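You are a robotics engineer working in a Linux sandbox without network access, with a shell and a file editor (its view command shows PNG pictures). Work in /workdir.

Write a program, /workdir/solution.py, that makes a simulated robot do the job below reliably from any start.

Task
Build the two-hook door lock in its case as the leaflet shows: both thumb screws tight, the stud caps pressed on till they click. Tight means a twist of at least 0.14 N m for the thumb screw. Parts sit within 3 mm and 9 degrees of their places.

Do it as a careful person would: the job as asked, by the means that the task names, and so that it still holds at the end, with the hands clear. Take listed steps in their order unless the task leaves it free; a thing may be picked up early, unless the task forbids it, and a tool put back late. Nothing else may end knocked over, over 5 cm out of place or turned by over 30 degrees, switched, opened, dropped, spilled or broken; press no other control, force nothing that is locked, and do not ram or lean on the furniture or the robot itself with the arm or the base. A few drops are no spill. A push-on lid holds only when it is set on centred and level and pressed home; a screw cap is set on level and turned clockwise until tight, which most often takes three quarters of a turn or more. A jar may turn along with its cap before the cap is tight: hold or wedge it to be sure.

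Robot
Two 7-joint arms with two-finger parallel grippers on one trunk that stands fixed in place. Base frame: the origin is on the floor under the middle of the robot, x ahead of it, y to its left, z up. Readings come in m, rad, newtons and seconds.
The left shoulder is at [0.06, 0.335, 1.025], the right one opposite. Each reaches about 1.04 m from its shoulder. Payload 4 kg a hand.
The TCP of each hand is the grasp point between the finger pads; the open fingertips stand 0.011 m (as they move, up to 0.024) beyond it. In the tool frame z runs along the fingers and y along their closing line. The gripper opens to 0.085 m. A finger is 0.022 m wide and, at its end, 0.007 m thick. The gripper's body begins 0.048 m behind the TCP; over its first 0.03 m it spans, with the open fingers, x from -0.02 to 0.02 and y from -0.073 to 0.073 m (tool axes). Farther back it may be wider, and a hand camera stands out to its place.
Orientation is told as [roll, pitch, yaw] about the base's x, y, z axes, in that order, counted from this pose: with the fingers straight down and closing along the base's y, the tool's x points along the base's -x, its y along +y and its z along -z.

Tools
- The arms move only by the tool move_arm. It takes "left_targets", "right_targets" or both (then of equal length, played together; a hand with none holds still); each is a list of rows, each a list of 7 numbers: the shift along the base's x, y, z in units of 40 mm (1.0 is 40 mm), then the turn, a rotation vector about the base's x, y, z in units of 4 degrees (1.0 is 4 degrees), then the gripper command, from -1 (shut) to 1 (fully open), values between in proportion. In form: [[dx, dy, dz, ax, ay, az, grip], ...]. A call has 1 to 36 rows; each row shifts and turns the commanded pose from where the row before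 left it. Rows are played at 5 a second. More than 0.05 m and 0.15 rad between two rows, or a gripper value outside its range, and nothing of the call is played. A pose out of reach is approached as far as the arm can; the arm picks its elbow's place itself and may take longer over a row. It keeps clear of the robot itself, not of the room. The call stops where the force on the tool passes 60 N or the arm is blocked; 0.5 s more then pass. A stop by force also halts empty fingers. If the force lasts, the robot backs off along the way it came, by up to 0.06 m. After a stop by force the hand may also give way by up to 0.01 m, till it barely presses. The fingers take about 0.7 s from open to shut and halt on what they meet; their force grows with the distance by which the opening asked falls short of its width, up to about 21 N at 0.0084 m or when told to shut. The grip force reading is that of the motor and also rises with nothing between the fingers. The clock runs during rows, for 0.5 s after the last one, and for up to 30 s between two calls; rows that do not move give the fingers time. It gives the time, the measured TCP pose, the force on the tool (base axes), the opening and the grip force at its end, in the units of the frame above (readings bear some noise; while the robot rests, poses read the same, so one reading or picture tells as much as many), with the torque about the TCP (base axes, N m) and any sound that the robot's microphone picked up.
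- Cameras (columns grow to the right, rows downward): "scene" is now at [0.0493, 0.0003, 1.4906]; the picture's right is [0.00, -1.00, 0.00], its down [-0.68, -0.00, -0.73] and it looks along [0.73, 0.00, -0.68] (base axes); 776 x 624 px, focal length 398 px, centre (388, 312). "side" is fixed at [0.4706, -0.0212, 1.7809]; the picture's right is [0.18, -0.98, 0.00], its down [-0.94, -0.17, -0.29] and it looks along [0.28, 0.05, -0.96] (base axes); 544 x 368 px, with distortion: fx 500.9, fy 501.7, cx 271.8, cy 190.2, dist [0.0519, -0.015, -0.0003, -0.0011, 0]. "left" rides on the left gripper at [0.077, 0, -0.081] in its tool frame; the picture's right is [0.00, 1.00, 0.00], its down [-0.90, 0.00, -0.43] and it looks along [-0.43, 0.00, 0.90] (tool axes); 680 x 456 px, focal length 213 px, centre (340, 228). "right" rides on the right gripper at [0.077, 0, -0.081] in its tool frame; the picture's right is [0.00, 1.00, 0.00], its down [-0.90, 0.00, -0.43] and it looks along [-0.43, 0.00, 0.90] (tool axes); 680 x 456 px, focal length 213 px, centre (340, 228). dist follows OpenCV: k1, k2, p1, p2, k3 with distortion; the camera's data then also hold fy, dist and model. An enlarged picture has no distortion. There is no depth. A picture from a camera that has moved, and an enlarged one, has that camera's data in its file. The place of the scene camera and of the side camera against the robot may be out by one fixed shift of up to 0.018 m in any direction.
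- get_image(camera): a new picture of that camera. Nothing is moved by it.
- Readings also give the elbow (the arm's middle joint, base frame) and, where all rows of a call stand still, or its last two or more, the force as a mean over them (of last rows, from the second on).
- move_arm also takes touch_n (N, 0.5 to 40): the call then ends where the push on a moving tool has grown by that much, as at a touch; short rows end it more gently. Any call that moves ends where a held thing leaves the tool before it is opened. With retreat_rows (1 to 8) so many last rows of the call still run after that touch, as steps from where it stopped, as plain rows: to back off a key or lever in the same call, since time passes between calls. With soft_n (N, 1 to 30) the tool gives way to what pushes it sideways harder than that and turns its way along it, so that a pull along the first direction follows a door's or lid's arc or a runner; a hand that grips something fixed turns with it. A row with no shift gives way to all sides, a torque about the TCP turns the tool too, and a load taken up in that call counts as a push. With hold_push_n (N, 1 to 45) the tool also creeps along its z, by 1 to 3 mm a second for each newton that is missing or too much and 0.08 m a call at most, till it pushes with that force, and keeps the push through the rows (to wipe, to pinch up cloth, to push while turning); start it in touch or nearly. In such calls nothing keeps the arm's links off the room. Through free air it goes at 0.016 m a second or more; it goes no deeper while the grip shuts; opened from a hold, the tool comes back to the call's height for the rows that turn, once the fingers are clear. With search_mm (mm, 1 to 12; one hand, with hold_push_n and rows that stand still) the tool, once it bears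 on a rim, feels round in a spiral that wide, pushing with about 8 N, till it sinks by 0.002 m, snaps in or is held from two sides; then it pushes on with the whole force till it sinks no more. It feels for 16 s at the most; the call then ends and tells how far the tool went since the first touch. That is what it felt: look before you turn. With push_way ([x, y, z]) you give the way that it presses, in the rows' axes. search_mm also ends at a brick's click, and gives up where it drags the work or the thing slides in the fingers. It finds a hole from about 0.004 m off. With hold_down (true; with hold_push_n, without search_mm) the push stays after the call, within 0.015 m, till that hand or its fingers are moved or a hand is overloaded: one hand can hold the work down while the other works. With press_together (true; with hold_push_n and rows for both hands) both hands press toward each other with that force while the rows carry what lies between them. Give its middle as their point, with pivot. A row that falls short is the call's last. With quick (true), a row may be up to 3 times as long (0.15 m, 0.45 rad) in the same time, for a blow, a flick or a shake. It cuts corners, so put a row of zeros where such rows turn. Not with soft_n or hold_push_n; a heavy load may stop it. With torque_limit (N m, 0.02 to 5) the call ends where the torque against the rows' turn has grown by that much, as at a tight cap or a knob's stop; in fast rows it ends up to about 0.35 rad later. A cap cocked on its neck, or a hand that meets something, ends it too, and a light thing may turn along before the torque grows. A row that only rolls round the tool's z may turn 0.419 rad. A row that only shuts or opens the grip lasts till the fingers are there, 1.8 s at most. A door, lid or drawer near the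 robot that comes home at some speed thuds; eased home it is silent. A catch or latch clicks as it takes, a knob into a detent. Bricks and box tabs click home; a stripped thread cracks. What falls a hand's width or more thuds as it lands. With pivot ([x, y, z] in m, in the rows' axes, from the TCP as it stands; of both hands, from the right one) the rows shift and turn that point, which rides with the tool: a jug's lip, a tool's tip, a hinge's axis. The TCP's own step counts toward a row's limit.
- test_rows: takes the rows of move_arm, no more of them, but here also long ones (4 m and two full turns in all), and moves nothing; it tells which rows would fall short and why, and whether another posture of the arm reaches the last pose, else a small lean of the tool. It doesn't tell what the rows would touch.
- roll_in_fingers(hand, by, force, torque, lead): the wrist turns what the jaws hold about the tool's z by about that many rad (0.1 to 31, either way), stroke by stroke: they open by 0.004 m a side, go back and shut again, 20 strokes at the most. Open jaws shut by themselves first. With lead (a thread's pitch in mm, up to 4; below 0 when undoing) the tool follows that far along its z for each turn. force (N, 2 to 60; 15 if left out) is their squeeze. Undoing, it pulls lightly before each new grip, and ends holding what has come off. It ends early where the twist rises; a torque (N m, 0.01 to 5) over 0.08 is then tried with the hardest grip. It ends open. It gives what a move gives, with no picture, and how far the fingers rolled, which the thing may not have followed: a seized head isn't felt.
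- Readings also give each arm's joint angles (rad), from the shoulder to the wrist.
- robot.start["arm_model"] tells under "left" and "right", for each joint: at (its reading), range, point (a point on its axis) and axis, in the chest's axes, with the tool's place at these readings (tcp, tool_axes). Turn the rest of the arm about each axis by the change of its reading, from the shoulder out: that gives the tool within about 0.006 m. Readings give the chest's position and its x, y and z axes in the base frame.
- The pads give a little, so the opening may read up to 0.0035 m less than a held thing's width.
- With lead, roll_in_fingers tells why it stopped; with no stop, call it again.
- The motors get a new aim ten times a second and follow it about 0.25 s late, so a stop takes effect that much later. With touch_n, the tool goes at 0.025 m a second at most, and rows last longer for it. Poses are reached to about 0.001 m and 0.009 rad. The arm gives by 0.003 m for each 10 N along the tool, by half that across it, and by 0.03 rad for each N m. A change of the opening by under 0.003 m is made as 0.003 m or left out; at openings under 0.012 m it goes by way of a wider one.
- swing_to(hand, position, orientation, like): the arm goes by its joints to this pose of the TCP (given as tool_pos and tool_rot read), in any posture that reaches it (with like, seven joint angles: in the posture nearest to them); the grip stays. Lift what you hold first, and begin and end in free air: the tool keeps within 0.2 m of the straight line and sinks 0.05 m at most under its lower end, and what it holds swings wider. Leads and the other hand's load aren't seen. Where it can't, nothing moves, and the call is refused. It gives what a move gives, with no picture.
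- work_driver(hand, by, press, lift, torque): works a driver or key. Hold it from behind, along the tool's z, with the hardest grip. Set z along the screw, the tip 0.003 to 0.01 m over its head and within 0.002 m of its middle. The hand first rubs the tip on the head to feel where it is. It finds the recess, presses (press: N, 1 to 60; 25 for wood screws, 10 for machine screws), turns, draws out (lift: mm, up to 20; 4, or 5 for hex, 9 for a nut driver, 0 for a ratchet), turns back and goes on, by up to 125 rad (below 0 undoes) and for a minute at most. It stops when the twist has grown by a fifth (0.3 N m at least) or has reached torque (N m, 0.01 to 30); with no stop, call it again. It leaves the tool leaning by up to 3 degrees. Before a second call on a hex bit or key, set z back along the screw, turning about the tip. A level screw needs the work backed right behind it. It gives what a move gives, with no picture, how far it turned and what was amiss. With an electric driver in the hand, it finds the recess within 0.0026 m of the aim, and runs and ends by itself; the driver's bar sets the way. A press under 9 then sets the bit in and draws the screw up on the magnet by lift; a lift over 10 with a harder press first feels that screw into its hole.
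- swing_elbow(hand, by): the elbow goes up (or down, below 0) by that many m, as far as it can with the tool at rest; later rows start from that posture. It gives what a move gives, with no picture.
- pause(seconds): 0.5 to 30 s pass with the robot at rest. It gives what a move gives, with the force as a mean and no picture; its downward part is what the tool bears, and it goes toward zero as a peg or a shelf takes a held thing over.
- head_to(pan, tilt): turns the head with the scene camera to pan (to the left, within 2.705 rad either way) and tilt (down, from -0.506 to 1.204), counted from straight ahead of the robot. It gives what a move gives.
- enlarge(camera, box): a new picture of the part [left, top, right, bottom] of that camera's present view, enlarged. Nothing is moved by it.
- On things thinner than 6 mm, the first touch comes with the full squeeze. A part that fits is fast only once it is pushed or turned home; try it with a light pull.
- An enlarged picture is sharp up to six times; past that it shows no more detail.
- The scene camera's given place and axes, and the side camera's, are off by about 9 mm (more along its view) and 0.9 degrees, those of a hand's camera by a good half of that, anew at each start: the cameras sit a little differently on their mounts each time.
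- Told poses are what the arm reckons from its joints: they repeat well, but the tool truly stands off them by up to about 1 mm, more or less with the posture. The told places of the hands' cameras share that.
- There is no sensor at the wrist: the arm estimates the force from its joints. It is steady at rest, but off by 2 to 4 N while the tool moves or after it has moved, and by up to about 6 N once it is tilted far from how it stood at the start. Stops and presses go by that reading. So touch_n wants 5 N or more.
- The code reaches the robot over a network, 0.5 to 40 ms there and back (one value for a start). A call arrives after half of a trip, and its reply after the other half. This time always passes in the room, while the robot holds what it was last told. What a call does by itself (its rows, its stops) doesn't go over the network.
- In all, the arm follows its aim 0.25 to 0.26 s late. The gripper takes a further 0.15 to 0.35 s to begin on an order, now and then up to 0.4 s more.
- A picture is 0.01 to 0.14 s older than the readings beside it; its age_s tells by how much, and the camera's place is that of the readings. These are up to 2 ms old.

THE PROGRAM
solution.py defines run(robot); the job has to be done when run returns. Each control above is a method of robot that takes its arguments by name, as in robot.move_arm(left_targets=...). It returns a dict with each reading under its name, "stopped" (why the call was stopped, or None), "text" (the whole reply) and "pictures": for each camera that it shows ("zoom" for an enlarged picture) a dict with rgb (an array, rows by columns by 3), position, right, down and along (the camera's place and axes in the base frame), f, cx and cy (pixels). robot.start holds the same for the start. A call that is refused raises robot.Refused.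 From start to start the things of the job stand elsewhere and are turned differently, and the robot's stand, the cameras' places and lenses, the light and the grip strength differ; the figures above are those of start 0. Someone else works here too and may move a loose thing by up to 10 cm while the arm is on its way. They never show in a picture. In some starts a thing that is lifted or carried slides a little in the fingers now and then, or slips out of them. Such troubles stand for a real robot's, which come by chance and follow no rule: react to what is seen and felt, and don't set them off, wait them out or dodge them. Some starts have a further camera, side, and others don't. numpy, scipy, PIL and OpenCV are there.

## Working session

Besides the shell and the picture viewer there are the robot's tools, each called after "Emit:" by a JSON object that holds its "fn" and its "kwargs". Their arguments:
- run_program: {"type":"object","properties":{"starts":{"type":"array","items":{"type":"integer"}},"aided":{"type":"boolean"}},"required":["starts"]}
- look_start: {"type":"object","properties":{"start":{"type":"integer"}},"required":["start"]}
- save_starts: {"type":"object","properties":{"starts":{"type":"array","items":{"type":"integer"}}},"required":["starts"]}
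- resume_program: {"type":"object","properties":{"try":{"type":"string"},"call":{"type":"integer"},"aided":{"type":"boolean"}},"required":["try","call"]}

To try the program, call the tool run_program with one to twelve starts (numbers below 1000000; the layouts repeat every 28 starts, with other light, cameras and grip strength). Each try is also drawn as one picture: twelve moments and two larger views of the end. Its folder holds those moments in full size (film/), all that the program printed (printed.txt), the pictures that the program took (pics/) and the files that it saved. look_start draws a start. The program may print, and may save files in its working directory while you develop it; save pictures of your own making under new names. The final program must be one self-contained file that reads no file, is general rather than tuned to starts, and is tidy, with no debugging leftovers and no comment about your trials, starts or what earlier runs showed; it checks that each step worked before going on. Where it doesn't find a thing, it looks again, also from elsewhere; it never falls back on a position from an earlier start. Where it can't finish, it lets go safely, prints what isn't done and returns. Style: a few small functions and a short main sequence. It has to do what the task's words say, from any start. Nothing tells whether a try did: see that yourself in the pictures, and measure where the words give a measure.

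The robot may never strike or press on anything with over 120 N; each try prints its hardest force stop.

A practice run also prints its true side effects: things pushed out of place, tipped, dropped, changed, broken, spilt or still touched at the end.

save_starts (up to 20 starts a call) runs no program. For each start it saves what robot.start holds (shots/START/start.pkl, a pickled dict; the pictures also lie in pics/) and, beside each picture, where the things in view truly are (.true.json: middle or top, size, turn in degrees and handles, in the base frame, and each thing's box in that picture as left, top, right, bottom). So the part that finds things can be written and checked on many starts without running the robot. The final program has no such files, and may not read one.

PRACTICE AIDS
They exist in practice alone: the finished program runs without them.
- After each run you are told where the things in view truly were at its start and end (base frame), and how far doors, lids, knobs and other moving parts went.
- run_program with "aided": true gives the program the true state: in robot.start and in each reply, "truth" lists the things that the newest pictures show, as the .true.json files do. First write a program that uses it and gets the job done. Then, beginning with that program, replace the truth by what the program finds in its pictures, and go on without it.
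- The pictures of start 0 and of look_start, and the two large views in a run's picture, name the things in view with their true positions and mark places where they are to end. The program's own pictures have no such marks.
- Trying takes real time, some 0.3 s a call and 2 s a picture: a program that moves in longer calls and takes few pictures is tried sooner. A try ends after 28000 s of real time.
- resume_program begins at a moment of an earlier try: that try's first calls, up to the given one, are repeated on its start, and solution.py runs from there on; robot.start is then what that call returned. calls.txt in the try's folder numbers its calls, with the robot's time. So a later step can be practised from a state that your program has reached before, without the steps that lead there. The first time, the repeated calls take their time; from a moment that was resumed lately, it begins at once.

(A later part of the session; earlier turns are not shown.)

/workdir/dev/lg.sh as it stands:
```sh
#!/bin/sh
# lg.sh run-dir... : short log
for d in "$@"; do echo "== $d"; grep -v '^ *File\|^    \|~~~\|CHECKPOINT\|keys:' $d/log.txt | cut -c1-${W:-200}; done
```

```bash
cd /workdir && for k in 16; do W=210 dev/lg.sh runs/022_start$k | grep -v 'tuck\|fit locate_lock\|fit inspect' | head -230; done
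```

```text
== runs/022_start16
0s c0 o0 STEP 1 get_ready
25s c16 o0    gauge 0.88
44s c32 o0    gauge 0.69
44s c32 o0 STEP 2 survey
66s c56 o0 SURVEY wanted 22 found 22
66s c56 o0 STEP 3 set_up_case
66s c56 o0 PICK case [676.8   0.6 740. ] [ -0.  -0. -93.]
94s c64 o1    fit locate case 0.68 [ 0.2 -0.1 -0.3  0.   0.  -0.1]
111s c69 o1    reach True level 0.0->0.2 gap 2.6 off [ 0.  -0.1 -0.5  0.1 -0.  -0. ]
114s c71 o1   picked left 62 open 61.9 cost 5.0 stance [677.   1. 794. 267.  -0.   0.] goal [650. -10. 740.] [  0.   0. 100.]
114s c71 o1   SETDOWN case [650. -10. 740.] [  0.   0. 100.]
115s c72 o1   text: move_arm stopped in row 4 (left hand): the held thing left the tool; the commanded pose is now the measured one
115s c72 o1 TROUBLE the case slipped out of the fingers
144s c101 o1 SURVEY wanted ['case'] found [('case', '[677.2   0.5 740. ] [ -0.   -0.  -93.1]')]
159s c109 o2    fit locate case 0.70 [ 0.6 -0.3 -0.3  0.   0.   0. ] | 0.70 [ 0.6 -0.3 -0.3  0.   0.   0. ]
159s c109 o2 PICK case [677.7   0.2 739.7] [ -0.   -0.  -93.1]
164s c111 o3    fit locate case 0.70 [-0.   0.1 -0.2  0.   0.   0. ] | 0.70 [-0.   0.1 -0.2  0.   0.   0. ]
184s c117 o3    reach True level 0.0->0.3 gap 2.6 off [-0.   0.2 -0.3  0.1 -0.1  0. ]
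188s c119 o3   text: move_arm stopped in row 5 (left hand): the held thing left the tool; the commanded pose is now the measured one
188s c119 o3 TROUBLE the case slipped out of the fingers
212s c145 o3 SURVEY wanted ['case'] found [('case', '[676.    0.8 740. ] [ -0.   -0.  -93.1]')]
227s c153 o4    fit locate case 0.70 [ 0.   0.2 -0.3  0.   0.  -0. ] | 0.70 [ 0.   0.2 -0.3  0.   0.  -0. ]
227s c153 o4 PICK case [676.    1.  739.7] [ -0.   -0.  -93.2]
233s c155 o5    fit locate case 0.70 [ 0.1  0.2 -0.2  0.   0.   0. ] | 0.70 [ 0.1  0.2 -0.2  0.   0.   0. ]
240s c158 o5    reach True level 0.0->0.4 gap 2.6 off [ 0.1 -0.  -0.3  0.1 -0.1  0.1]
243s c160 o5   picked left 62 open 61.9 cost 5.5 stance [676.   1. 795.  87.  -0.  -0.] goal [650. -10. 740.] [  0.   0. 100.]
243s c160 o5   SETDOWN case [650. -10. 740.] [  0.   0. 100.]
256s c164 o6    fit locate_in_hand case 0.58 [ 0.6  0.1 -0.2 -0.1  0.1 -0. ] | 0.59 [ 0.5  0.2 -0.6 -0.2 -0.   0. ] | 0.59 [ 0.6  0.2 -0.3 -0.2  0.1  0. ]
265s c168 o6 STEP 4 fit_part plunger
265s c168 o6 PICK plunger [522.7 165.7 740. ] [  -0.    -0.  -176.7]
289s c180 o7    fit locate plunger 0.64 [ 0.4 -0.4 -0.   0.   0.   0.7]
298s c185 o7    reach True level 0.0->-0.1 gap 6.1 off [ 0.1 -0.4  0.  -0.1 -0.   0.1]
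301s c187 o7   picked right 12 open 11.9 cost 3.1 stance [524. 163. 806. -86.  -0.   0.] goal [674.6 -35.3 743. ] [  0.   0. 100.]
310s c192 o8    fit locate_in_hand plunger 0.66 [ 0.3 -0.2 -0.1  0.  -0.3  0.7] | 0.67 [ 0.2  0.2 -0.   0.  -1.1 -0.6] | 0.65 [ 0.2  0.2  0.   0.  -1.2 -0.6]
315s c196 o9    touch plunger [ 0.5 -0.7 -0.1 -0.2 -0.  -0.3] level -0.4
315s c196 o9    pressed True [ 0.5 -0.7 -0.1 -0.2 -0.  -0.3] [0.1, 0.2, 4.8]
318s c200 o11   VERIFY plunger 0.61 [ 0.2 -0.6 -0.3  0.5  0.   0.1] level [ 0.1 -0.8  0.2]
318s c200 o11 STEP 5 fit_part detent
318s c200 o11 PICK detent [539.2 327.  740. ] [ 0.   0.  58.5]
326s c204 o12    fit locate detent 0.71 [ 0.6 -0.4  0.3  0.   0.  -0.5]
339s c210 o12    reach True level 0.4->0.2 gap 6.7 off [ 0.2 -0.2 -0.1 -0.1  0.1  0.2]
342s c212 o12   picked left 18 open 17.8 cost 1.4 stance [540. 326. 806.  58.   0.   0.] goal [655.9  19.8 743. ] [ 0.   0.  99.8]
350s c216 o12   text: move_arm stopped in row 4 (left hand): the held thing left the tool; the commanded pose is now the measured one
350s c216 o12 TROUBLE the detent slipped out of the fingers
372s c242 o12 SURVEY wanted ['detent'] found [('detent', '[590.3 283.8 753.2] [ 88. 157.   0.]')]
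384s c247 o13    fit locate detent 0.82 [ 0.1 -0.8  0.3 -0.   0.   1.1] | 0.78 [   0.1   -0.8  -13.    95.4 -152.6    0. ]
384s c247 o13 PICK detent [590.3 283.  740.2] [  0.    0.  122.5]
394s c251 o14    fit locate detent 0.79 [ 0.3 -0.4  0.2  0.   0.   0.1] | 0.79 [ 0.3 -0.4  0.2  0.   0.   0.1]
401s c254 o14    reach True level 0.0->0.2 gap 6.7 off [ 0.1  0.1 -0.3  0.2 -0.2 -0.2]
404s c256 o14   picked left 18 open 17.8 cost 1.4 stance [590. 283. 807. 302.   0.  -0.] goal [655.9  19.8 743. ] [  0.    0.  -80.2]
418s c261 o15    fit locate_in_hand detent 0.64 [-0.3  0.  -0.1 -0.   0.3  0.1] | 0.77 [ 0.7 -0.  -1.1 -0.   1.8  0. ] | 0.69 [ 1.1 -0.  -1.6 -0.   2.1 -0.2]
422s c264 o16    touch detent [-0.5 -0.5  2.6  0.   0.1 -0.1] level 1.1
423s c265 o16    pressed True [-0.9 -0.8  2.4 -0.2  0.3 -0.1] [-2.8, 1.0, 11.9]
428s c270 o18   VERIFY detent 0.68 [ 1.  -0.7  0.1  0.3 -0.8 -0. ] level [ 0.9 -0.8 -0.2]
428s c270 o18 STEP 6 fit_part guide
428s c270 o18 PICK guide [556.4 406.4 740. ] [ 0.   0.  50.3]
446s c276 o19    fit locate guide 0.76 [ 1.2 -0.5  0.1  0.   0.   3.2]
454s c281 o19    reach True level 1.2->0.2 gap 6.4 off [ 0.8  0.  -0.4  0.2 -0.3 -0. ]
457s c283 o19   picked left 18 open 17.8 cost 3.1 stance [565. 401. 806. 324.   0.   0.] goal [631.7 -46.1 743. ] [ 0.   0.  99.9]
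478s c289 o20    fit locate_in_hand guide 0.77 [ 0.2  0.  -0.1  0.   0.1 -0. ] | 0.94 [ 1.1  0.  -1.7  0.  -0.4  0. ] | 0.90 [ 1.1  0.  -1.8  0.  -0.4 -0. ]
489s c297 o21    touch guide [ 0.2  0.1  0.7 -0.1  0.1 -0.2] level -0.0
491s c298 o21    pressed True [-0.2 -0.3  0.6 -0.3  0.1 -0.2] [-3.6, 2.0, 12.3]
496s c303 o23   VERIFY guide 0.86 [-0.6 -0.3  0.5  0.1 -0.1 -0.2] level [-0.6 -0.6 -0.2]
496s c303 o23 STEP 7 fit_part guide
496s c303 o23 PICK guide [800.   46.3 740. ] [ 0.   0.  10.4]
503s c306 o24    fit locate guide 0.90 [ 0.4 -0.1 -0.   0.   0.  -0.8]
508s c309 o24    reach True level -0.1->0.3 gap 0.6 off [-0.4  0.4  0.2  0.   0.1  0. ]
511s c311 o24   picked left 8 open 8.0 cost 8.0 stance [792.  45. 803.  10. -20.   0.] goal [580. 280. 740.] [  -0.   -0. -150.]
511s c311 o24   SETDOWN guide [580. 280. 740.] [  -0.   -0. -150.]
527s c317 o25    fit locate_in_hand guide 0.70 [-0.4 -0.3 -0.   0.  -0.1 -1.6] | 0.69 [-0.5 -0.2  0.  -0.1 -0.5 -2.3] | 0.62 [-0.5 -0.2  0.1  0.2 -0.5 -2.6]
534s c321 o25 PICK guide [580.8 280.3 740. ] [  -0.   -0. -150.]
542s c326 o26    fit locate guide 0.81 [ 0.8  0.3  0.1  0.   0.  -1.2]
561s c332 o26    reach True level 0.3->0.2 gap 6.4 off [-0.2  0.5 -0.2 -0.2  0.1  0.2]
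564s c334 o26   picked left 18 open 17.8 cost 2.2 stance [577. 289. 806. 299.  -0.  -0.] goal [621.   17.1 743. ] [ 0.   0.  99.8]
573s c339 o27    fit locate_in_hand guide 0.82 [-1.1  0.3 -0.1 -0.  -0.  -0. ] | 0.72 [-2.3 -0.2  1.6 -0.1  0.9  0.1] | 0.68 [-3.3  0.   3.   0.1  1.7  0.2]
580s c343 o28    touch guide [-0.1 -0.2 -0.3 -0.1  0.  -0.1] level 0.3
580s c343 o28    pressed True [-0.1 -0.2 -0.3 -0.1  0.  -0.1] [-1.5, -1.5, 1.3]
584s c347 o30   VERIFY guide 0.63 [-0.  -1.2  0.3 -0.4 -0.1  0.1] level [-0.  -0.8 -0.1]
584s c347 o30 STEP 8 fit_part hub
584s c347 o30 PICK hub [666.3 364.4 740. ] [ 0.   0.  74.2]
598s c352 o31    fit locate hub 0.72 [ 0.5  0.   0.1  0.   0.  -0.3]
605s c356 o31    reach True level 0.1->0.3 gap 5.4 off [-0.3 -0.2  0.  -0.1  0.   0.3]
608s c358 o31   picked left 34.8 open 34.7 cost 3.2 stance [661. 366. 803.  74.   0.   0.] goal [654.7  -9.4 743. ] [  0.   0. 100.]
617s c364 o32    fit locate_in_hand hub 0.73 [-0.1  0.2 -0.2  0.  -0.2  0.2] | 0.76 [ 0.   0.2 -0.4 -0.1 -1.1  0.2] | 0.75 [-0.   0.2 -0.4 -0.1 -1.2  0.2]
623s c368 o33    touch hub [-0.2 -0.1  0.7 -0.1  0.2  0.4] level 0.5
624s c369 o33    pressed True [-0.4 -0.3  0.6 -0.3  0.1  0.5] [-6.2, 1.5, 11.9]
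630s c374 o35   VERIFY hub 0.76 [-0.3 -0.1  0.7  0.4 -0.8  0.6] level [-0.  -0.1  0.5]
630s c374 o35 STEP 9 fit_part hook
630s c374 o35 PICK hook [588.4 166.3 740. ] [  -0.    -0.  -173.5]
643s c379 o36    fit locate hook 0.73 [ 0.7 -0.7  0.3  0.   0.   0.1]
659s c384 o36    reach True level 0.9->0.3 gap 3.4 off [ 0.1  0.2 -0.1 -0.2 -0.   0.1]
662s c386 o36   picked left 22 open 22.0 cost 3.2 stance [590. 161. 804.  97. -10.   0.] goal [664.8 -66.4 743. ] [ 0.   0.  99.9]
671s c391 o37    fit locate_in_hand hook 0.66 [-0.6  0.  -0.  -0.  -0.4 -0. ] | 0.67 [-0.7  0.   0.1 -0.  -0.5 -0.1] | 0.67 [-0.7  0.   0.1  0.  -0.5 -0.1]
677s c394 o38    touch hook [-0.2  0.   0.4  0.  -0.  -0.4] level 0.2
677s c394 o38    pressed True [-0.2  0.   0.4  0.  -0.  -0.4] [-0.4, 0.5, 2.1]
680s c398 o40   VERIFY hook 0.73 [-0.2  0.   0.8 -0.1  0.  -0.4] level [-0.2 -0.6 -0.4]
680s c398 o40 STEP 10 fit_part hook
680s c398 o40 PICK hook [754.   77.6 740. ] [  0.    0.  167.2]
693s c403 o41    fit locate hook 0.61 [ 0.1 -0.2  0.1  0.   0.   0.1]
696s c405 o41    reach True level 0.1->0.1 gap 9.9 off [-0.6  0.6 -0.6 -0.2 -0.   0.1]
699s c407 o41   picked left 5 open 4.9 cost 10.8 stance [749.  61. 812. 167.  10.   0.] goal [645.2  47.8 743. ] [ 0.   0.  99.9]
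707s c411 o42    fit locate_in_hand hook 0.53 [ 0.   0.   0.1 -0.2 -0.   0.3] | 0.52 [-0.3 -0.1  0.5 -0.2 -1.4  0.5] | 0.53 [-0.3  0.   0.3 -0.2 -1.5  0.5]
713s c415 o43    touch hook [ 0.1  0.1  0.5  0.1 -0.2  0.1] level 0.7
713s c415 o43    pressed True [ 0.1  0.1  0.5  0.1 -0.2  0.1] [-1.6, 0.7, 0.9]
717s c419 o45   VERIFY hook 0.72 [ 0.2  0.1  0.9  0.  -0.5  0.1] level [ 0.5 -0.1  0.1]
717s c419 o45 STEP 11 fit_part bar
717s c419 o45 PICK bar [649.1 227.8 750.1] [-0.1 -0.2 91.9]
730s c424 o46    fit locate bar 0.91 [ 0.3  0.2  1.2 -0.3 -0.   0. ]
736s c427 o46    reach True level 0.6->0.3 gap 11.9 off [-0.3  0.4 -0.1  0.1 -0.2 -0.2]
739s c429 o46   picked left 13 open 12.9 cost 1.9 stance [650. 228. 812. 272.  -0.   0.] goal [637.7 -12.4 752. ] [  0.    0.  -79.9]
752s c434 o47    fit locate_in_hand bar 0.82 [ 0.4  0.1  0.1  0.   0.2 -0.1] | 0.83 [ 0.2  0.1  0.6  0.   0.  -0.1] | 0.82 [ 0.1  0.1  0.7  0.  -0.  -0.1]
760s c440 o48    touch bar [-0.3 -0.4  1.4  0.1  0.1 -0.1] level 0.3
762s c441 o48    pressed True [-0.6 -0.7  1.4 -0.1  0.2 -0.1] [-4.5, 3.0, 12.0]
767s c446 o50   VERIFY bar 0.90 [-0.  -0.6  0.5  0.1 -0.3 -0.1] level [ 0.1 -0.6 -0.1]
767s c446 o50 STEP 12 fit_part faceplate
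767s c446 o50 PICK faceplate [585.  -36.4 740. ] [  0.    0.  -76.2]
787s c458 o51    fit locate faceplate 0.93 [ 0.9 -0.6  0.1  0.   0.  -0. ]
805s c463 o51    reach True level 0.0->-0.0 gap 5.9 off [ 0.1  0.  -0.1  0.3 -0.2 -0.1]
808s c465 o51   picked right 4 open 3.5 cost 1.7 stance [568. -41. 806. -76.   0.   0.] goal [660.1  -8.5 743. ] [  0.    0.  100.1]
821s c469 o52    fit locate_in_hand faceplate 0.77 [ 0.1 -0.   0.   0.  -0.   0. ] | 0.75 [ 0.4 -0.1  1.9 -0.1  0.8  0.1] | 0.76 [ 0.7 -0.1  4.  -0.1  2.1  0.1]
830s c474 o53    touch faceplate [-0.3 -0.2  0.2 -0.1  0.1  0.2] level 0.1
830s c474 o53    pressed True [-0.3 -0.2  0.2 -0.1  0.1  0.2] [0.8, -0.5, 0.1]
833s c478 o55   VERIFY faceplate 0.88 [-0.4 -0.3 -0.  -0.1 -0.2  0.3] level [-0.3 -0.3  0.3]
833s c478 o55 STEP 13 fit_part cover
833s c478 o55 PICK cover [766.9 296.1 748.9] [ -4.5  -2.6 -97.9]
856s c487 o56    fit locate cover 0.91 [ 0.1  0.3  0.9  0.1 -0.4 -0. ]
862s c490 o56    reach True level 0.7->0.3 gap 8.5 off [ 0.4  0.4 -0.4 -0.  -0.3 -0.1]
865s c492 o56   picked left 58 open 58.1 cost 3.6 stance [767. 298. 803.  82.   4.   0.] goal [647.8 -10.7 761. ] [  0.   0. 100.]
883s c497 o57    fit locate_in_hand cover 0.83 [ 0.2 -0.   0.1  0.1 -0.1 -0.3] | 0.84 [ 0.2 -0.   0.3  0.1  0.  -0.3] | 0.84 [ 0.2 -0.   0.3  0.1  0.  -0.3]
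890s c502 o58    touch cover [ 0.1 -0.2  1.5 -0.2 -0.1  0.2] level -0.0
892s c503 o58    pressed True [-0.2 -0.4  1.1 -0.5 -0.1  0.2] [-3.2, 3.0, 9.3]
896s c508 o60   VERIFY cover 0.83 [0.2 0.1 0.7 0.1 0.2 0.1] level [0.2 0.1 0.1]
896s c508 o60 STEP 14 fit_part screw
896s c508 o60 PICK screw [ 555.5 -292.9  740. ] [ 0.   0.  -0.2]
914s c516 o61    fit locate screw 0.65 [ 0.1  0.3 -0.   0.   0.   0.2]
920s c519 o61    reach True level -0.3->-0.1 gap 9.1 off [ 0.3  0.3 -0.2  0.   0.  -0.1]
923s c521 o61   picked right 19.8 open 19.6 cost 1.4 stance [ 556. -292.  808. -150.   -0.    0.] goal [ 649.6 -108.2  756.2] [  0.    0.  100.1]
932s c526 o62    fit locate_in_hand screw 0.63 [-0.2  0.1 -0.1  0.   0.  -0.2] | 0.59 [-0.  -0.  -0.3  0.1  0.  -0.5] | 0.55 [-0.7 -0.1  0.2  0.1 -1.2 -1.7]
936s c529 o63    touch screw [-0.1  0.   0.   0.2  0.1 -0.1] level -0.6
936s c529 o63    pressed True [-0.1  0.   0.   0.2  0.1 -0.1] [1.1, -0.8, 1.4]
940s c533 o65   VERIFY screw 0.74 [ 0.2 -0.2  0.8 -0.  -0.  -0.2] level [-0.1 -0.4 -0.3]
940s c533 o65 STEP 15 fit_part screw
940s c533 o65 PICK screw [789.8 -51.3 740. ] [ 0.   0.  14.7]
950s c538 o66    fit locate screw 0.63 [ 0.2 -0.2  0.   0.   0.   0.1]
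955s c541 o66    reach True level -0.6->-0.2 gap 9.0 off [-0.4 -0.7  0.3  0.3 -0.   0. ]
959s c543 o66   picked right 19.8 open 19.9 cost 3.9 stance [ 785.  -58.  811. -135.   20.   -0.] goal [616.4  80.7 756.2] [ 0.  0. 70.]
967s c549 o67    fit locate_in_hand screw 0.54 [-0.1 -0.  -0.1  0.   0.   0.2] | 0.57 [ 0.3 -0.1 -0.8  0.  -0.4  0.7] | 0.52 [-2.8 -0.3  0.6 -0.1 -5.1  1.9]
974s c554 o68    touch screw [-0.6  0.2  0.1 -0.   0.1  0.2] level -0.6
974s c554 o68    pressed True [-0.6  0.2  0.1 -0.   0.1  0.2] [1.2, -1.9, 1.1]
977s c558 o70   VERIFY screw 0.70 [ 0.2  0.2  0.5  0.   0.  -0. ] level [0.2 0.2 0.1]
977s c558 o70 STEP 16 tighten_screws
1002s c572 o71    reach True level -0.1->-0.1 gap 32.5 off [-0.  -0.   0.1 -0.  -0.1  0.1]
1066s c575 o71   text: roll_in_fingers fingers rolled: 14.312 | strokes: 6
1066s c575 o71    rolled 31 0.15 [615.8  80.9 795.9] [0.03, -0.15, 0.17] None
1138s c576 o71   text: roll_in_fingers fingers rolled: 15.708 | strokes: 6
1138s c576 o71    rolled 31 0.15 [615.7  81.2 794.6] [-0.12, 0.04, 0.05] None
1189s c577 o71   text: roll_in_fingers fingers rolled: 7.854 | strokes: 5 | stopped: the twist at the wrist rose to the torque asked for
1189s c577 o71    rolled 31 0.15 [615.6  81.7 794.3] [-0.07, -0.03, 0.06] None
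1200s c578 o71   text: roll_in_fingers fingers rolled: 0.035 | strokes: 2 | stopped: the twist at the wrist rose to the torque asked for
1200s c578 o71    rolled 1 0.25 [615.7  81.6 794.5] [-0.1, -0.14, 0.12] None
1212s c579 o71   text: roll_in_fingers fingers rolled: 0.0 | strokes: 2 | stopped: the twist at the wrist rose to the torque asked for
1212s c579 o71    rolled 1 0.15 [615.7  81.6 794.6] [-0.15, -0.15, 0.01] None
1215s c583 o73   VERIFY screw 0.71 [ 0.2  0.2 -0.3 -0.1  0.1  0.2] level [0.2 0.2 0.2]
1234s c595 o74    reach True level -0.4->-0.4 gap 32.6 off [-0.1 -0.1  0.7  0.1  0.1 -0.2]
1301s c598 o74   text: roll_in_fingers fingers rolled: 17.628 | strokes: 6
1301s c598 o74    rolled 31 0.15 [ 649.5 -107.9  794.5] [0.07, 0.0, 0.09] None
1372s c599 o74   text: roll_in_fingers fingers rolled: 15.708 | strokes: 6
1372s c599 o74    rolled 31 0.15 [ 649.6 -107.9  794. ] [0.01, 0.01, 0.0] None
1409s c600 o74   text: roll_in_fingers fingers rolled: 4.259 | strokes: 4 | stopped: the twist at the wrist rose to the torque asked for
1409s c600 o74    rolled 31 0.15 [ 649.  -107.9  793.3] [0.0, 0.11, 0.0] None
1417s c601 o74   text: roll_in_fingers fingers rolled: 0.995 | strokes: 1
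1417s c601 o74    rolled 1 0.25 [ 649.1 -108.2  793.1] [-0.02, 0.14, -0.02] None
1429s c602 o74   text: roll_in_fingers fingers rolled: 0.017 | strokes: 2 | stopped: the twist at the wrist rose to the torque asked for
1429s c602 o74    rolled 1 0.15 [ 649.4 -108.2  793.2] [-0.11, 0.06, -0.08] None
1432s c606 o76   VERIFY screw 0.70 [-0.  -0.2 -0.   0.   0.   0.2] level [-0.  -0.2  0.3]
1432s c606 o76 STEP 17 fit_part backplate
1432s c606 o76 PICK backplate [ 717.4 -247.7  740. ] [ -0.   -0.  -90.6]
1436s c609 o77    fit locate backplate 0.89 [ 0.3 -0.5  0.4  0.   0.  -0.2]
1453s c614 o77    reach True level -0.8->-0.4 gap 2.7 off [ 0.1  0.4 -0.6  0.2 -0.2 -0.1]
1456s c616 o77   picked right 48 open 47.9 cost 1.4 stance [ 718. -248.  798.  -91.    0.    0.] goal [644.1 -11.5 764. ] [  0.    0.  100.3]
1472s c621 o78    fit locate_in_hand backplate 0.84 [ 0.1  0.  -0.1 -0.  -0.2 -0.1] | 0.84 [ 0.1  0.  -0.2  0.  -0.4 -0.1] | 0.84 [ 0.1  0.  -0.2  0.  -0.4 -0.1]
1479s c625 o79    touch backplate [ 0.1 -0.4 -0.3  0.   0.1 -0.1] level -1.1
1479s c625 o79    pressed True [ 0.1 -0.4 -0.3  0.   0.1 -0.1] [0.8, -0.9, 2.2]
1482s c629 o81   VERIFY backplate 0.87 [-0.  -0.   0.3 -0.1 -0.1  0.2] level [ 0.  -0.   0.2]
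1482s c629 o81 STEP 18 fit_part spindle
1482s c629 o81 PICK spindle [ 785.6 -356.7  744. ] [ 0.   0.  89.6]
1495s c635 o82    fit locate spindle 0.78 [-0.8  1.7  0.   0.   0.   0.2]
1498s c637 o82    reach True level -1.1->-1.1 gap 35.1 off [ 0.1  0.2  0.2  0.   0.1 -0.1]
1501s c639 o82   picked right 8 open 8.0 cost 2.6 stance [ 780. -355.  837. -180.   10.    0.] goal [654.7 -10.1 743. ] [  0.    0.  100.5]
1503s c640 o82   text: move_arm stopped in row 6 (right hand): the held thing left the tool; the commanded pose is now the measured one
1503s c640 o82 TROUBLE the spindle slipped out of the fingers
1530s c670 o82 SURVEY wanted ['spindle'] found [('spindle', '[ 710.2 -355.4  740. ] [0.  0.  4.3]')]
1535s c672 o83    fit locate spindle 0.50 [-1.   1.6  0.1  0.   0.  -3.7] | 0.50 [-1.   1.6  0.1  0.   0.  -3.9]
1535s c672 o83 PICK spindle [ 709.2 -353.9  740.1] [0.  0.  0.6]
1537s c674 o84    fit locate spindle 0.51 [-0.1 -0.1  0.1  0.   0.  -0.1] | 0.51 [-0.1 -0.1  0.1  0.   0.  -0.1]
1548s c678 o84    reach True level 0.0->0.0 gap 31.1 off [-0.4 -0.2 -0.2 -0.3 -0.   0.2]
1551s c680 o84   picked right 8 open 8.0 cost 1.4 stance [ 709. -354.  831. -269.    0.   -0.] goal [654.7 -10.1 743. ] [  0.    0.  100.5]
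1560s c685 o85    fit locate_in_hand spindle 0.66 [-1.1 -0.2 -0.  -0.1 -0.3  0.3] | 0.69 [-1.2 -0.3 -0.  -0.1 -0.5  0.6] | 0.68 [-1.2 -0.2 -0.  -0.1 -0.5  0.3]
1566s c688 o86    touch spindle [ 0.2 -0.  -0.7 -0.3  0.1 -0.3] level -0.7
1566s c688 o86    pressed True [ 0.2 -0.  -0.7 -0.3  0.1 -0.3] [-0.8, -0.7, 5.2]
1570s c692 o88   VERIFY spindle 0.76 [-0.  -0.5  0.2  0.1  0.1  0.5] level [ 0.  -0.5  0.4]
1570s c692 o88 STEP 19 fit_part lever
1570s c692 o88 PICK lever [ 755.7 -451.   740. ] [  0.    0.  153.6]
1578s c696 o89    fit locate lever 0.73 [-0.1  1.8  0.1  0.   0.   0.1]
1585s c700 o89    reach True level -0.8->-0.4 gap 1.5 off [-0.1 -0.  -0.7  0.1  0.2  0.1]
1588s c702 o89   picked right 19 open 18.9 cost 1.9 stance [ 753. -448.  801. -206.   -0.   -0.] goal [655.1 -10.2 773. ] [  0.    0.  100.4]
1600s c708 o90    fit locate_in_hand lever 0.67 [-0.4 -0.1 -0.2  0.  -0.3 -0.3] | 0.74 [-0.2  0.1 -0.5  0.  -0.5  0. ] | 0.73 [-0.2  0.1 -0.5  0.  -0.5  0. ]
1610s c715 o91    touch lever [ 0.3 -0.7 -0.4 -0.1 -0.2  0. ] level -1.3
1610s c715 o91    pressed True [ 0.3 -0.7 -0.4 -0.1 -0.2  0. ] [1.1, -0.2, 5.3]
1613s c719 o93   VERIFY lever 0.84 [ 0.2 -0.9  0.  -0.1 -0.4  0.3] level [ 0.2 -0.9  0.3]
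1613s c719 o93 STEP 20 fit_part cylinder
1613s c719 o93 PICK cylinder [ 554.2 -224.5  740. ] [ 0.   0.  14.6]
1627s c724 o94    fit locate cylinder 0.57 [ 0.7 -0.2 -0.3  0.   0.   1.5] | 0.67 [ 0.7 -0.2 -0.3  0.   0.  60.5]
1637s c730 o94    reach True level -1.4->-0.3 gap 9.9 off [ 0.1 -0.2 -0.4  0.1 -0.1  0. ]
1640s c732 o94   picked right 17 open 16.8 cost 1.4 stance [ 555. -225.  810. -105.    0.    0.] goal [658.2 -42.  764. ] [  0.    0.  -79.9]
1653s c736 o95    fit locate_in_hand cylinder 0.69 [-0.3  0.  -0.1  0.2  0.3 -0. ] | 0.67 [-0.1  0.  -0.1  0.3  0.9  0.1] | 0.69 [-0.  -0.1 -0.3  0.3  0.9 -0.3]
1657s c739 o96    touch cylinder [ 0.1  0.4 -1.1  0.  -0.  -0.1] level -1.2
1657s c739 o96    pressed True [ 0.1  0.4 -1.1  0.  -0.  -0.1] [-0.4, -1.4, 3.9]
1662s c743 o98   VERIFY cylinder 0.78 [-0.3 -0.1 -0.6 -0.   0.5  0.3] level [-0.4 -0.1  0.3]
1662s c743 o98 STEP 21 fit_part handle
1662s c743 o98 PICK handle [ 642.3 -294.7  740. ] [ 0.  0. 87.]
1676s c748 o99    fit locate handle 0.81 [ 0.6 -0.4 -0.   0.   0.   0.1]
1679s c750 o99    reach True level -1.3->-1.3 gap 27.7 off [-0.   0.2  0.5  0.   0.2 -0.3]
1682s c752 o99   picked right 14 open 14.0 cost 1.4 stance [ 643. -295.  829.  -93.   -0.   -0.] goal [631.7 -14.4 773. ] [  0.   0. 100.]
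1685s c754 o100    fit locate_in_hand handle 0.68 [ 0.5 -0.   0.1  0.2  0.1 -0.4] | 0.72 [ 0.5 -0.1  0.4  0.3  0.2 -0.4] | 0.72 [ 0.4 -0.1  0.4  0.3  0.2 -0.4]
1690s c757 o101    touch handle [ 0.  -0.5  0.3 -0.  -0.1  0.1] level -0.9
1690s c757 o101    pressed True [ 0.  -0.5  0.3 -0.  -0.1  0.1] [0.1, -0.7, 0.5]
1694s c761 o103   VERIFY handle 0.54 [ 0.1  0.2  0.5 -0.4  0.3 -0.5] level [-0.   0.4 -0.7]
1694s c761 o103 STEP 22 fit_part cap
```

```bash
cd /workdir && W=200 dev/lg.sh runs/022_start16 | grep -v 'tuck\|fit locate_lock\|fit inspect' | tail -n +231; W=200 dev/lg.sh runs/022_start17 | grep 'TROUBLE\|SURVEY\|text\|rolled\|VERIFY\|pressed False\|fit locate \|ELBOW\|SETDOWN' 
```

```text
1694s c761 o103 PICK cap [ 652.4 -161.5  740. ] [ 0.  0. 15.]
1701s c765 o104    fit locate cap 0.68 [-0.   0.1  0.1  0.   0.  -0.4]
1706s c768 o104    reach True level -0.5->-0.4 gap 1.3 off [-0.1  0.  -0.6  0.   0.   0. ]
1709s c770 o104   picked right 14 open 14.0 cost 1.4 stance [ 653. -161.  801. -135.    0.   -0.] goal [642.8 -75.6 781. ] [  -0.    -0.  -109.9]
1719s c774 o105    fit locate_in_hand cap 0.37 [-0.6  0.1 -0.1  0.   0.  -0. ] | 0.64 [ 1.   0.  -2.7  0.  -0.3  0.1] | 0.64 [ 1.1  0.  -2.8  0.  -0.3  0.3]
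1727s c780 o106    touch cap [-0.3  0.2  2.4  0.2 -0.1  0.1] level -0.8
1730s c782 o106    pressed False [-0.3 -0.7  1.3 -0.2 -0.4  0.2] [-14.7, -9.1, 42.2]
1735s c787 o107    fit locate_in_hand cap 0.63 [ 0.1 -0.   0.   0.   0.   0. ] | 0.62 [0.1 0.  0.1 0.1 0.3 0.1] | 0.62 [0.  0.  0.1 0.1 0.3 0.2]
1739s c790 o108    touch cap [-0.3  0.3  2.3 -0.1  0.2  0.1] level -0.9
1741s c791 o108   text: move_arm heard: snap
1741s c791 o108    pressed True [-0.7  0.4  1.2 -0.3  0.   0. ] [-12.1, -7.5, 31.2]
1746s c796 o110   VERIFY cap 0.83 [ 0.1 -0.2  0.4  0.   0.1  0. ] level [ 0.3 -0.2  0. ]
1746s c796 o110 STEP 23 fit_part cap
1746s c796 o110 PICK cap [ 589.2 -361.9  740. ] [0. 0. 0.]
1759s c801 o111    fit locate cap 0.77 [ 0.6  0.1  0.1  0.   0.  -0. ]
1764s c804 o111    reach True level -1.2->-0.1 gap 1.3 off [ 0.2  0.2 -0.1  0.   0.  -0.1]
1767s c806 o111   picked right 14 open 14.0 cost 1.4 stance [ 590. -361.  801. -150.    0.    0.] goal [620.9  47.3 781. ] [ 0.   0.  70.2]
1773s c812 o112    fit locate_in_hand cap 0.50 [-0.8  0.1 -0.2  0.   0.   0. ] | 0.70 [ 0.3  0.1 -1.8  0.  -0.1  0. ] | 0.70 [ 0.4  0.1 -1.8  0.  -0.1  0.1]
1777s c815 o113    touch cap [ 0.3 -0.4  2.7  0.   0.4 -0. ] level -0.6
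1778s c816 o113   text: move_arm heard: snap
1778s c816 o113    pressed True [ 0.6 -0.1  0.3 -0.1  0.4 -0. ] [-10.7, -8.6, 29.9]
1784s c821 o115   VERIFY cap 0.83 [-0.1  0.2  0.9  0.  -0.1  0.1] level [-0.6  0.2  0. ]
1784s c821 o115 STEP 24 withdraw
1795s c826 o115 END real 3047 cpu 76
64s c55 o0 SURVEY wanted 22 found 22
95s c62 o1    fit locate case 0.61 [-0.4  0.8 -0.1  0.   0.  -0.1]
103s c67 o1   SETDOWN case [640.  10. 740.] [ 0.  0. 60.]
143s c80 o3    fit locate plunger 0.73 [-0.1 -0.1  0.   0.   0.   0.4]
171s c98 o7   VERIFY plunger 0.67 [-0.2  0.2 -0.4  0.5  0.1  0.2] level [-0.2 -0.   0.2]
175s c100 o8    fit locate detent 0.76 [ 0.3 -0.4  0.3  0.   0.   0.2]
197s c117 o12   VERIFY detent 0.85 [ 0.4 -0.6  0.9 -0.7 -0.  -0.6] level [ 0.4 -0.  -0.6]
206s c121 o13    fit locate guide 0.78 [-0.1  0.7  0.1  0.   0.  -1.4]
236s c142 o17   VERIFY guide 0.67 [-0.1 -1.2  0.5  0.3  0.1 -0.4] level [-0.1 -1.  -0.3]
250s c147 o18    fit locate guide 0.81 [-0.3 -0.4  0.2  0.   0.  -0. ]
286s c168 o22   VERIFY guide 0.72 [-0.6 -0.9  0.3  0.2 -0.1 -0.1] level [-0.6 -0.8  0. ]
289s c171 o23    fit locate hub 0.76 [ 2.5 -0.2 -0.2  0.   0.  -0.4]
314s c188 o27   VERIFY hub 0.70 [ 0.1 -0.5  0.3  0.1  0.4 -0. ] level [ 0.  -0.5 -0.1]
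327s c193 o28    fit locate hook 0.64 [ 0.1  1.   0.2  0.   0.  -0.1]
359s c215 o32   VERIFY hook 0.71 [ 0.1 -0.4  0.3  0.2 -0.4  0.1] level [ 0.1 -0.4  0.1]
366s c219 o33    fit locate hook 0.74 [ 0.1 -0.5  0.1  0.   0.   0.1]
384s c234 o37   VERIFY hook 0.71 [ 0.4 -0.2 -0.   0.3 -0.6 -0.3] level [ 0.3 -0.2 -0.3]
395s c239 o38    fit locate bar 0.90 [-0.3 -1.5  2.  -0.7  0.2 -0.1]
449s c265 o42   VERIFY bar 0.87 [ 0.2 -0.8  0.7  0.   0.  -0.2] level [ 0.4 -0.8 -0.2]
453s c269 o43    fit locate faceplate 0.91 [ 0.4  0.1 -0.   0.   0.   0.1]
491s c291 o47   VERIFY faceplate 0.88 [ 0.1 -0.3 -0.3  0.2  0.2 -0. ] level [ 0.  -0.3 -0.1]
503s c297 o48    fit locate cover 0.70 [-0.7 -0.8  0.9 -0.5  0.3 -0.3]
546s c319 o50    pressed False [-0.3 -1.2  8.9 -1.1  0.1 -0. ] [-1.4, 2.9, 10.7]
554s c327 o52    pressed False [-0.1 -1.2  7.8 -0.9  0.1  0.2] [-1.8, 4.5, 9.6]
573s c344 o56   VERIFY cover 0.76 [-0.7  0.5  0.7 -0.4  0.   0.2] level [-0.5 -0.   0.2]
597s c355 o57    fit locate screw -0.02 [-1.9  4.6  0.   0.   0.  -0.2] | -0.01 [  0.5   9.5   1.7  49.   41.7 -89.3]
597s c355 o57 TROUBLE the screw is not where it was
637s c390 o57 SURVEY wanted ['screw'] found [('screw', '[ 657.1 -129.3  762. ] [180.   -0.2  -0. ]')]
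651s c394 o58    fit locate screw 0.58 [ 1.7 -0.3 -0.1  0.   0.   0.4] | 0.63 [ 1.7 -0.3 -0.1  0.  -0.  19.3]
656s c398 o59    fit locate screw 0.75 [ 1.4  0.4 -0.   0.   0.  -0.8]
703s c418 o63   VERIFY screw 0.72 [-0.1 -0.4 -0.2  0.1  0.   0.3] level [-0.1 -0.3  0.2]
711s c422 o64    fit locate screw 0.55 [-0.7  0.2 -0.2  0.   0.  -0.1] | 0.54 [-0.7  0.2 -0.2 -0.  -0.  20.7]
721s c428 o64   SETDOWN screw [550.   70.  754.4] [-78.7  78.7  62.6]
772s c455 o66    fit locate screw 0.69 [ 1.6 -1.6  0.3 -0.   0.   1.1] | 0.69 [ 1.6 -1.6  0.3 -0.   0.   1.1]
800s c468 o66   SETDOWN screw [550.  70. 740.] [ -0.  -0. -90.]
834s c487 o68    fit locate screw 0.62 [-0.8 -0.2 -0.   0.   0.  -1.1] | 0.66 [ -0.8  -0.2  -0.1   0.    0.  108.9]
872s c508 o72   VERIFY screw 0.69 [ 0.2  0.3  0.7 -0.1  0.3  0.2] level [0.6 0.3 0.2]
940s c516 o73   text: roll_in_fingers fingers rolled: 13.788 | strokes: 5
940s c516 o73    rolled 31 0.15 [677.5 104.9 794.8] [0.37, 0.0, 0.01] None
1011s c517 o73   text: roll_in_fingers fingers rolled: 15.708 | strokes: 6
1011s c517 o73    rolled 31 0.15 [677.5 105.3 792.5] [0.12, 0.09, -0.02] None
1062s c518 o73   text: roll_in_fingers fingers rolled: 8.029 | strokes: 5 | stopped: the twist at the wrist rose to the torque asked for
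1062s c518 o73    rolled 31 0.15 [677.9 105.8 791.4] [0.24, -0.2, -0.02] None
1076s c519 o73   text: roll_in_fingers fingers rolled: 0.367 | strokes: 2 | stopped: the twist at the wrist rose to the torque asked for
1076s c519 o73    rolled 1 0.25 [678.4 106.6 791.8] [0.28, -0.15, -0.07] None
1087s c520 o73   text: roll_in_fingers fingers rolled: 0.0 | strokes: 2 | stopped: the twist at the wrist rose to the torque asked for
1087s c520 o73    rolled 1 0.15 [678.4 106.8 792.1] [0.14, -0.21, -0.01] None
1090s c524 o75   VERIFY screw 0.72 [-0.   0.3  0.1  0.   0.1  0.2] level [0.1 0.3 0.2]
1176s c535 o76   text: roll_in_fingers fingers rolled: 17.977 | strokes: 6
1176s c535 o76    rolled 31 0.15 [580.6 -61.1 793.8] [0.22, 0.13, -0.08] None
1246s c536 o76   text: roll_in_fingers fingers rolled: 15.533 | strokes: 6
1246s c536 o76    rolled 31 0.15 [580.2 -60.3 792.1] [0.23, 0.07, 0.02] None
1285s c537 o76   text: roll_in_fingers fingers rolled: 4.625 | strokes: 4 | stopped: the twist at the wrist rose to the torque asked for
1285s c537 o76    rolled 31 0.15 [580.9 -60.9 792.2] [0.15, -0.21, -0.07] None
1292s c538 o76   text: roll_in_fingers fingers rolled: 0.995 | strokes: 1
1292s c538 o76    rolled 1 0.25 [580.7 -61.4 792.3] [0.24, 0.04, 0.05] None
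1304s c539 o76   text: roll_in_fingers fingers rolled: 0.035 | strokes: 2 | stopped: the twist at the wrist rose to the torque asked for
1304s c539 o76    rolled 1 0.15 [581.  -61.1 792.6] [0.19, -0.15, 0.01] None
1308s c543 o78   VERIFY screw 0.70 [-0.1 -0.3 -0.6 -0.   0.2  0.4] level [-0.3 -0.2  0.3]
1332s c555 o79    fit locate backplate 0.82 [ 1.2  0.5  0.9  0.   0.  -0. ]
1366s c575 o83   VERIFY backplate 0.84 [-0.2  0.4  0.9  0.   0.3  0.2] level [-0.4  0.4  0.2]
1372s c580 o84    fit locate spindle 0.68 [0.4 0.4 0.  0.  0.  0.7]
1396s c598 o88   VERIFY spindle 0.68 [-0.1 -0.4  0.2  0.7 -0.  -0.6] level [-0.2 -0.9  0. ]
1407s c603 o89    fit locate lever 0.60 [ 1.1  0.5  0.   0.   0.  -0.4]
1448s c630 o93   VERIFY lever 0.70 [-0.3 -0.6  0.1  0.4  0.2  0.6] level [-0.3 -0.6  0.6]
1454s c636 o94    fit locate cylinder 0.56 [ 1.8 -0.5 -0.1  0.   0.  -0. ] | 0.64 [ 1.8 -0.5 -0.1  0.   0.  63. ]
1491s c648 o94   text: swing_to stopped (right hand): the held thing left the tool; the commanded pose is now the measured one
1491s c648 o94 TROUBLE the cylinder slipped out of the fingers
1512s c672 o94 SURVEY wanted ['cylinder'] found [('cylinder', '[ 660.3 -374.1  762. ] [156.4  89.    0. ]')]
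1522s c676 o95    fit locate cylinder 0.75 [ 0.7  0.7 -0.   0.   0.   0.1] | 0.77 [   0.7    0.4  -22.1  -86.8 -157.7    0. ]
1536s c680 o96    fit locate cylinder 0.80 [ 0.1 -0.5 -0.1  0.   0.   0.9] | 0.80 [ 0.1 -0.4  0.   0.   0.   0.1]
1580s c703 o100   VERIFY cylinder 0.76 [-0.4  0.  -0.1 -0.4  0.4 -0. ] level [-0.3  0.1 -0. ]
1597s c709 o101    fit locate handle 0.75 [ 1.2 -0.6  0.2  0.   0.   0.1]
1625s c720 o101   text: move_arm stopped in row 4 (right hand): the held thing left the tool; the commanded pose is now the measured one
1625s c720 o101 TROUBLE the handle slipped out of the fingers
1642s c744 o101 SURVEY wanted ['handle'] found [('handle', '[ 583.4 -326.5  740. ] [ 0.   0.  28.3]')]
1646s c747 o102    fit locate handle 0.78 [ 1.   0.9  0.2  0.   0.  -0.1] | 0.78 [ 1.   0.9  0.2  0.   0.  -0.1]
1648s c749 o103    fit locate handle 0.77 [ 0.  -0.3  0.2  0.   0.  -0.1] | 0.77 [ 0.  -0.3  0.2  0.   0.  -0.1]
1672s c767 o107   VERIFY handle 0.68 [-0.5  0.   0.3  0.   0.7  0.2] level [-0.6  0.   0.2]
1676s c770 o108    fit locate cap 0.77 [ 1.   0.7  0.   0.   0.  -0. ]
1697s c786 o110   text: move_arm heard: snap
1700s c787 o110   text: move_arm heard: pop
1703s c791 o112   VERIFY cap 0.70 [-0.7 -0.5  1.3  0.  -0.2  0.1] level [-1.4 -0.6  0.1]
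1706s c794 o113    fit locate cap 0.73 [1.1 1.  0.  0.  0.  0.1]
1726s c807 o115   text: move_arm heard: snap
1732s c812 o117   VERIFY cap 0.81 [-0.5  0.   0.6  0.1 -0.1  0.2] level [-0.7  0.   0.2]
```

```bash
cd /workdir && W=220 dev/lg.sh runs/022_start17 | tail -n 42; ls runs/022_start17 | grep -v '^f[0-9]\|^o[0-9]\|^ck_'; grep -l 'heard: pop' runs/*/log.txt; grep -h 'heard' runs/*/log.txt | sed 's/.*heard/heard/' | sort | uniq -c
```

```text
1642s c744 o101 SURVEY wanted ['handle'] found [('handle', '[ 583.4 -326.5  740. ] [ 0.   0.  28.3]')]
1646s c747 o102    fit locate handle 0.78 [ 1.   0.9  0.2  0.   0.  -0.1] | 0.78 [ 1.   0.9  0.2  0.   0.  -0.1]
1646s c747 o102 PICK handle [ 584.4 -325.6  740.2] [ 0.   0.  28.1]
1648s c749 o103    fit locate handle 0.77 [ 0.  -0.3  0.2  0.   0.  -0.1] | 0.77 [ 0.  -0.3  0.2  0.   0.  -0.1]
1654s c752 o103    reach True level 0.0->0.0 gap 28.0 off [-0.1 -0.3  0.6 -0.   0.4 -0.2]
1657s c754 o103   picked right 14 open 13.9 cost 1.4 stance [ 584. -326.  828. -152.   -0.   -0.] goal [627.3  22.9 773. ] [ 0.  0. 60.]
1661s c758 o104    fit locate_in_hand handle 0.63 [ 0.7 -0.3 -0.1  0.1  0.1 -0.1] | 0.65 [ 1.1 -0.3 -0.8  0.3  1.2 -0.1] | 0.64 [ 1.1 -0.3 -0.8  0.3  1.2 -0.1]
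1661s c759 o105    fit locate_lock lock 0.74 [ 0.5 -0.8  0.1 -0.1  0.1 -0.2]
1669s c763 o105    touch handle [ 0.2 -0.1  0.1  0.1  0.4  0.2] level -0.1
1669s c763 o105    pressed True [ 0.2 -0.1  0.1  0.1  0.4  0.2] [1.5, 1.8, 3.7]
1672s c766 o106    fit locate_lock lock 0.70 [-0.1 -0.3  0.3 -0.1  0.1  0. ]
1672s c767 o107    fit inspect handle 0.68 [-0.   0.1  0.3 -0.6  0.4 -0. ] | 0.65 [-0.1 -0.   0.   0.   0.  -0. ]
1672s c767 o107   VERIFY handle 0.68 [-0.5  0.   0.3  0.   0.7  0.2] level [-0.6  0.   0.2]
1672s c767 o107 STEP 22 fit_part cap
1672s c767 o107 PICK cap [ 626.2 -178.8  740. ] [ 0.   0.  -0.1]
1676s c770 o108    fit locate cap 0.77 [ 1.   0.7  0.   0.   0.  -0. ]
1681s c773 o108    reach True level -0.4->0.0 gap 1.2 off [ 0.5  0.7  0.1  0.1  0.1 -0. ]
1684s c775 o108   picked right 14 open 13.9 cost 1.4 stance [ 627. -178.  802. -150.   -0.   -0.] goal [596.7 -31.6 781. ] [ 0.   0.  29.8]
1687s c778 o109    fit locate_in_hand cap 0.41 [-1.5 -0.1 -0.1 -0.   0.   0. ] | 0.65 [ 0.2 -0.  -2.9  0.1 -0.2  0. ] | 0.67 [ 0.3 -0.  -3.1  0.  -0.4  0.1]
1687s c779 o110    fit locate_lock lock 0.69 [-0.2  0.4 -0.  -0.1  0.2 -0. ]
1696s c785 o110    touch cap [ 0.5 -0.4  2.6 -0.2 -0.2  0.1] level -0.1
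1697s c786 o110   text: move_arm heard: snap
1697s c786 o110    pressed True [ 0.5 -0.3  1.4 -0.3 -0.4  0.1] [-10.1, -6.2, 32.6]
1700s c787 o110   text: move_arm heard: pop
1703s c790 o111    fit locate_lock lock 0.69 [ 0.2  0.   0.  -0.   0.1  0. ]
1703s c791 o112    fit inspect cap 0.70 [ 0.2 -0.3  1.3  0.2 -0.1 -0.1] | 0.56 [-0.2 -0.9  0.   0.   0.  -0.1]
1703s c791 o112   VERIFY cap 0.70 [-0.7 -0.5  1.3  0.  -0.2  0.1] level [-1.4 -0.6  0.1]
1703s c791 o112 STEP 23 fit_part cap
1703s c791 o112 PICK cap [ 565.6 -181.5  740. ] [ 0.  0. -0.]
1706s c794 o113    fit locate cap 0.73 [1.1 1.  0.  0.  0.  0.1]
1711s c797 o113    reach True level -0.3->-0.1 gap 1.2 off [ 0.2 -0.4 -0.4 -0.1  0.2  0.2]
1714s c799 o113   picked right 14 open 13.9 cost 2.5 stance [ 564. -182.  803. -150.   10.    0.] goal [659.3  76.  781. ] [ 0.   0.  29.8]
1719s c802 o114    fit locate_in_hand cap 0.58 [-0.1 -0.  -0.1 -0.   0.1 -0.1] | 0.69 [ 0.6 -0.  -0.9 -0.   0.4 -0.2] | 0.68 [ 0.6 -0.  -1.  -0.   0.4 -0.3]
1719s c803 o115    fit locate_lock lock 0.59 [-0.3 -0.3  0.2 -0.1  0.1 -0.1]
1725s c806 o115    touch cap [ 0.6 -0.2  2.2 -0.1  0.  -0. ] level -0.1
1726s c807 o115   text: move_arm heard: snap
1726s c807 o115    pressed True [ 0.6  0.1 -0.  -0.2 -0.6  0.1] [-11.8, -6.3, 28.5]
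1732s c811 o116    fit locate_lock lock 0.57 [ 0.1 -0.1 -0.1 -0.1  0.1  0.1]
1732s c812 o117    fit inspect cap 0.81 [ 0.2 -0.   0.6  0.2 -0.  -0. ] | 0.76 [ 0.1 -0.2  0.   0.   0.  -0. ]
1732s c812 o117   VERIFY cap 0.81 [-0.5  0.   0.6  0.1 -0.1  0.2] level [-0.7  0.   0.2]
1732s c812 o117 STEP 24 withdraw
1739s c816 o117 END real 2935 cpu 69
calls.txt
film
film.png
log.txt
pics
printed.txt
s0055.pkl
s0390.pkl
s0672.pkl
s0744.pkl
solution.py
runs/012_start4/log.txt
runs/022_start17/log.txt
      2 heard': 'pop'}
      6 heard': 'snap'}
      3 heard: pop
     18 heard: snap
      1 heard: thud | stopped in row 4 (right hand): the held thing left the tool; the commanded pose is now the measured one
```

```bash
cd /workdir && tail -n 32 runs/022_start17/calls.txt | cut -c1-260; cat runs/022_start17/printed.txt | tail
```

```text
785 1695.9 s move_arm
786 1697.4 s move_arm
787 1699.8 s move_arm
788 1701.7 s move_arm
789 1703.0 s move_arm
790 1703.0 s enlarge
791 1703.2 s enlarge
792 1704.6 s move_arm
793 1706.5 s move_arm
794 1706.5 s enlarge
795 1707.9 s move_arm
796 1710.3 s move_arm
797 1711.2 s move_arm
798 1712.7 s move_arm
799 1714.2 s move_arm
800 1716.7 s move_arm
801 1719.3 s move_arm
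802 1719.3 s enlarge
803 1719.4 s enlarge
804 1720.9 s move_arm
805 1722.2 s move_arm
806 1724.7 s move_arm
807 1726.2 s move_arm
808 1728.3 s move_arm
809 1730.2 s move_arm
810 1731.5 s move_arm
811 1731.6 s enlarge
812 1731.7 s enlarge
813 1733.9 s move_arm
814 1735.3 s move_arm
815 1736.8 s move_arm
816 1739.2 s move_arm
Trouble: the screw is not where it was.
Trouble: the cylinder slipped out of the fingers.
Trouble: the handle slipped out of the fingers.
The lock is built.
```

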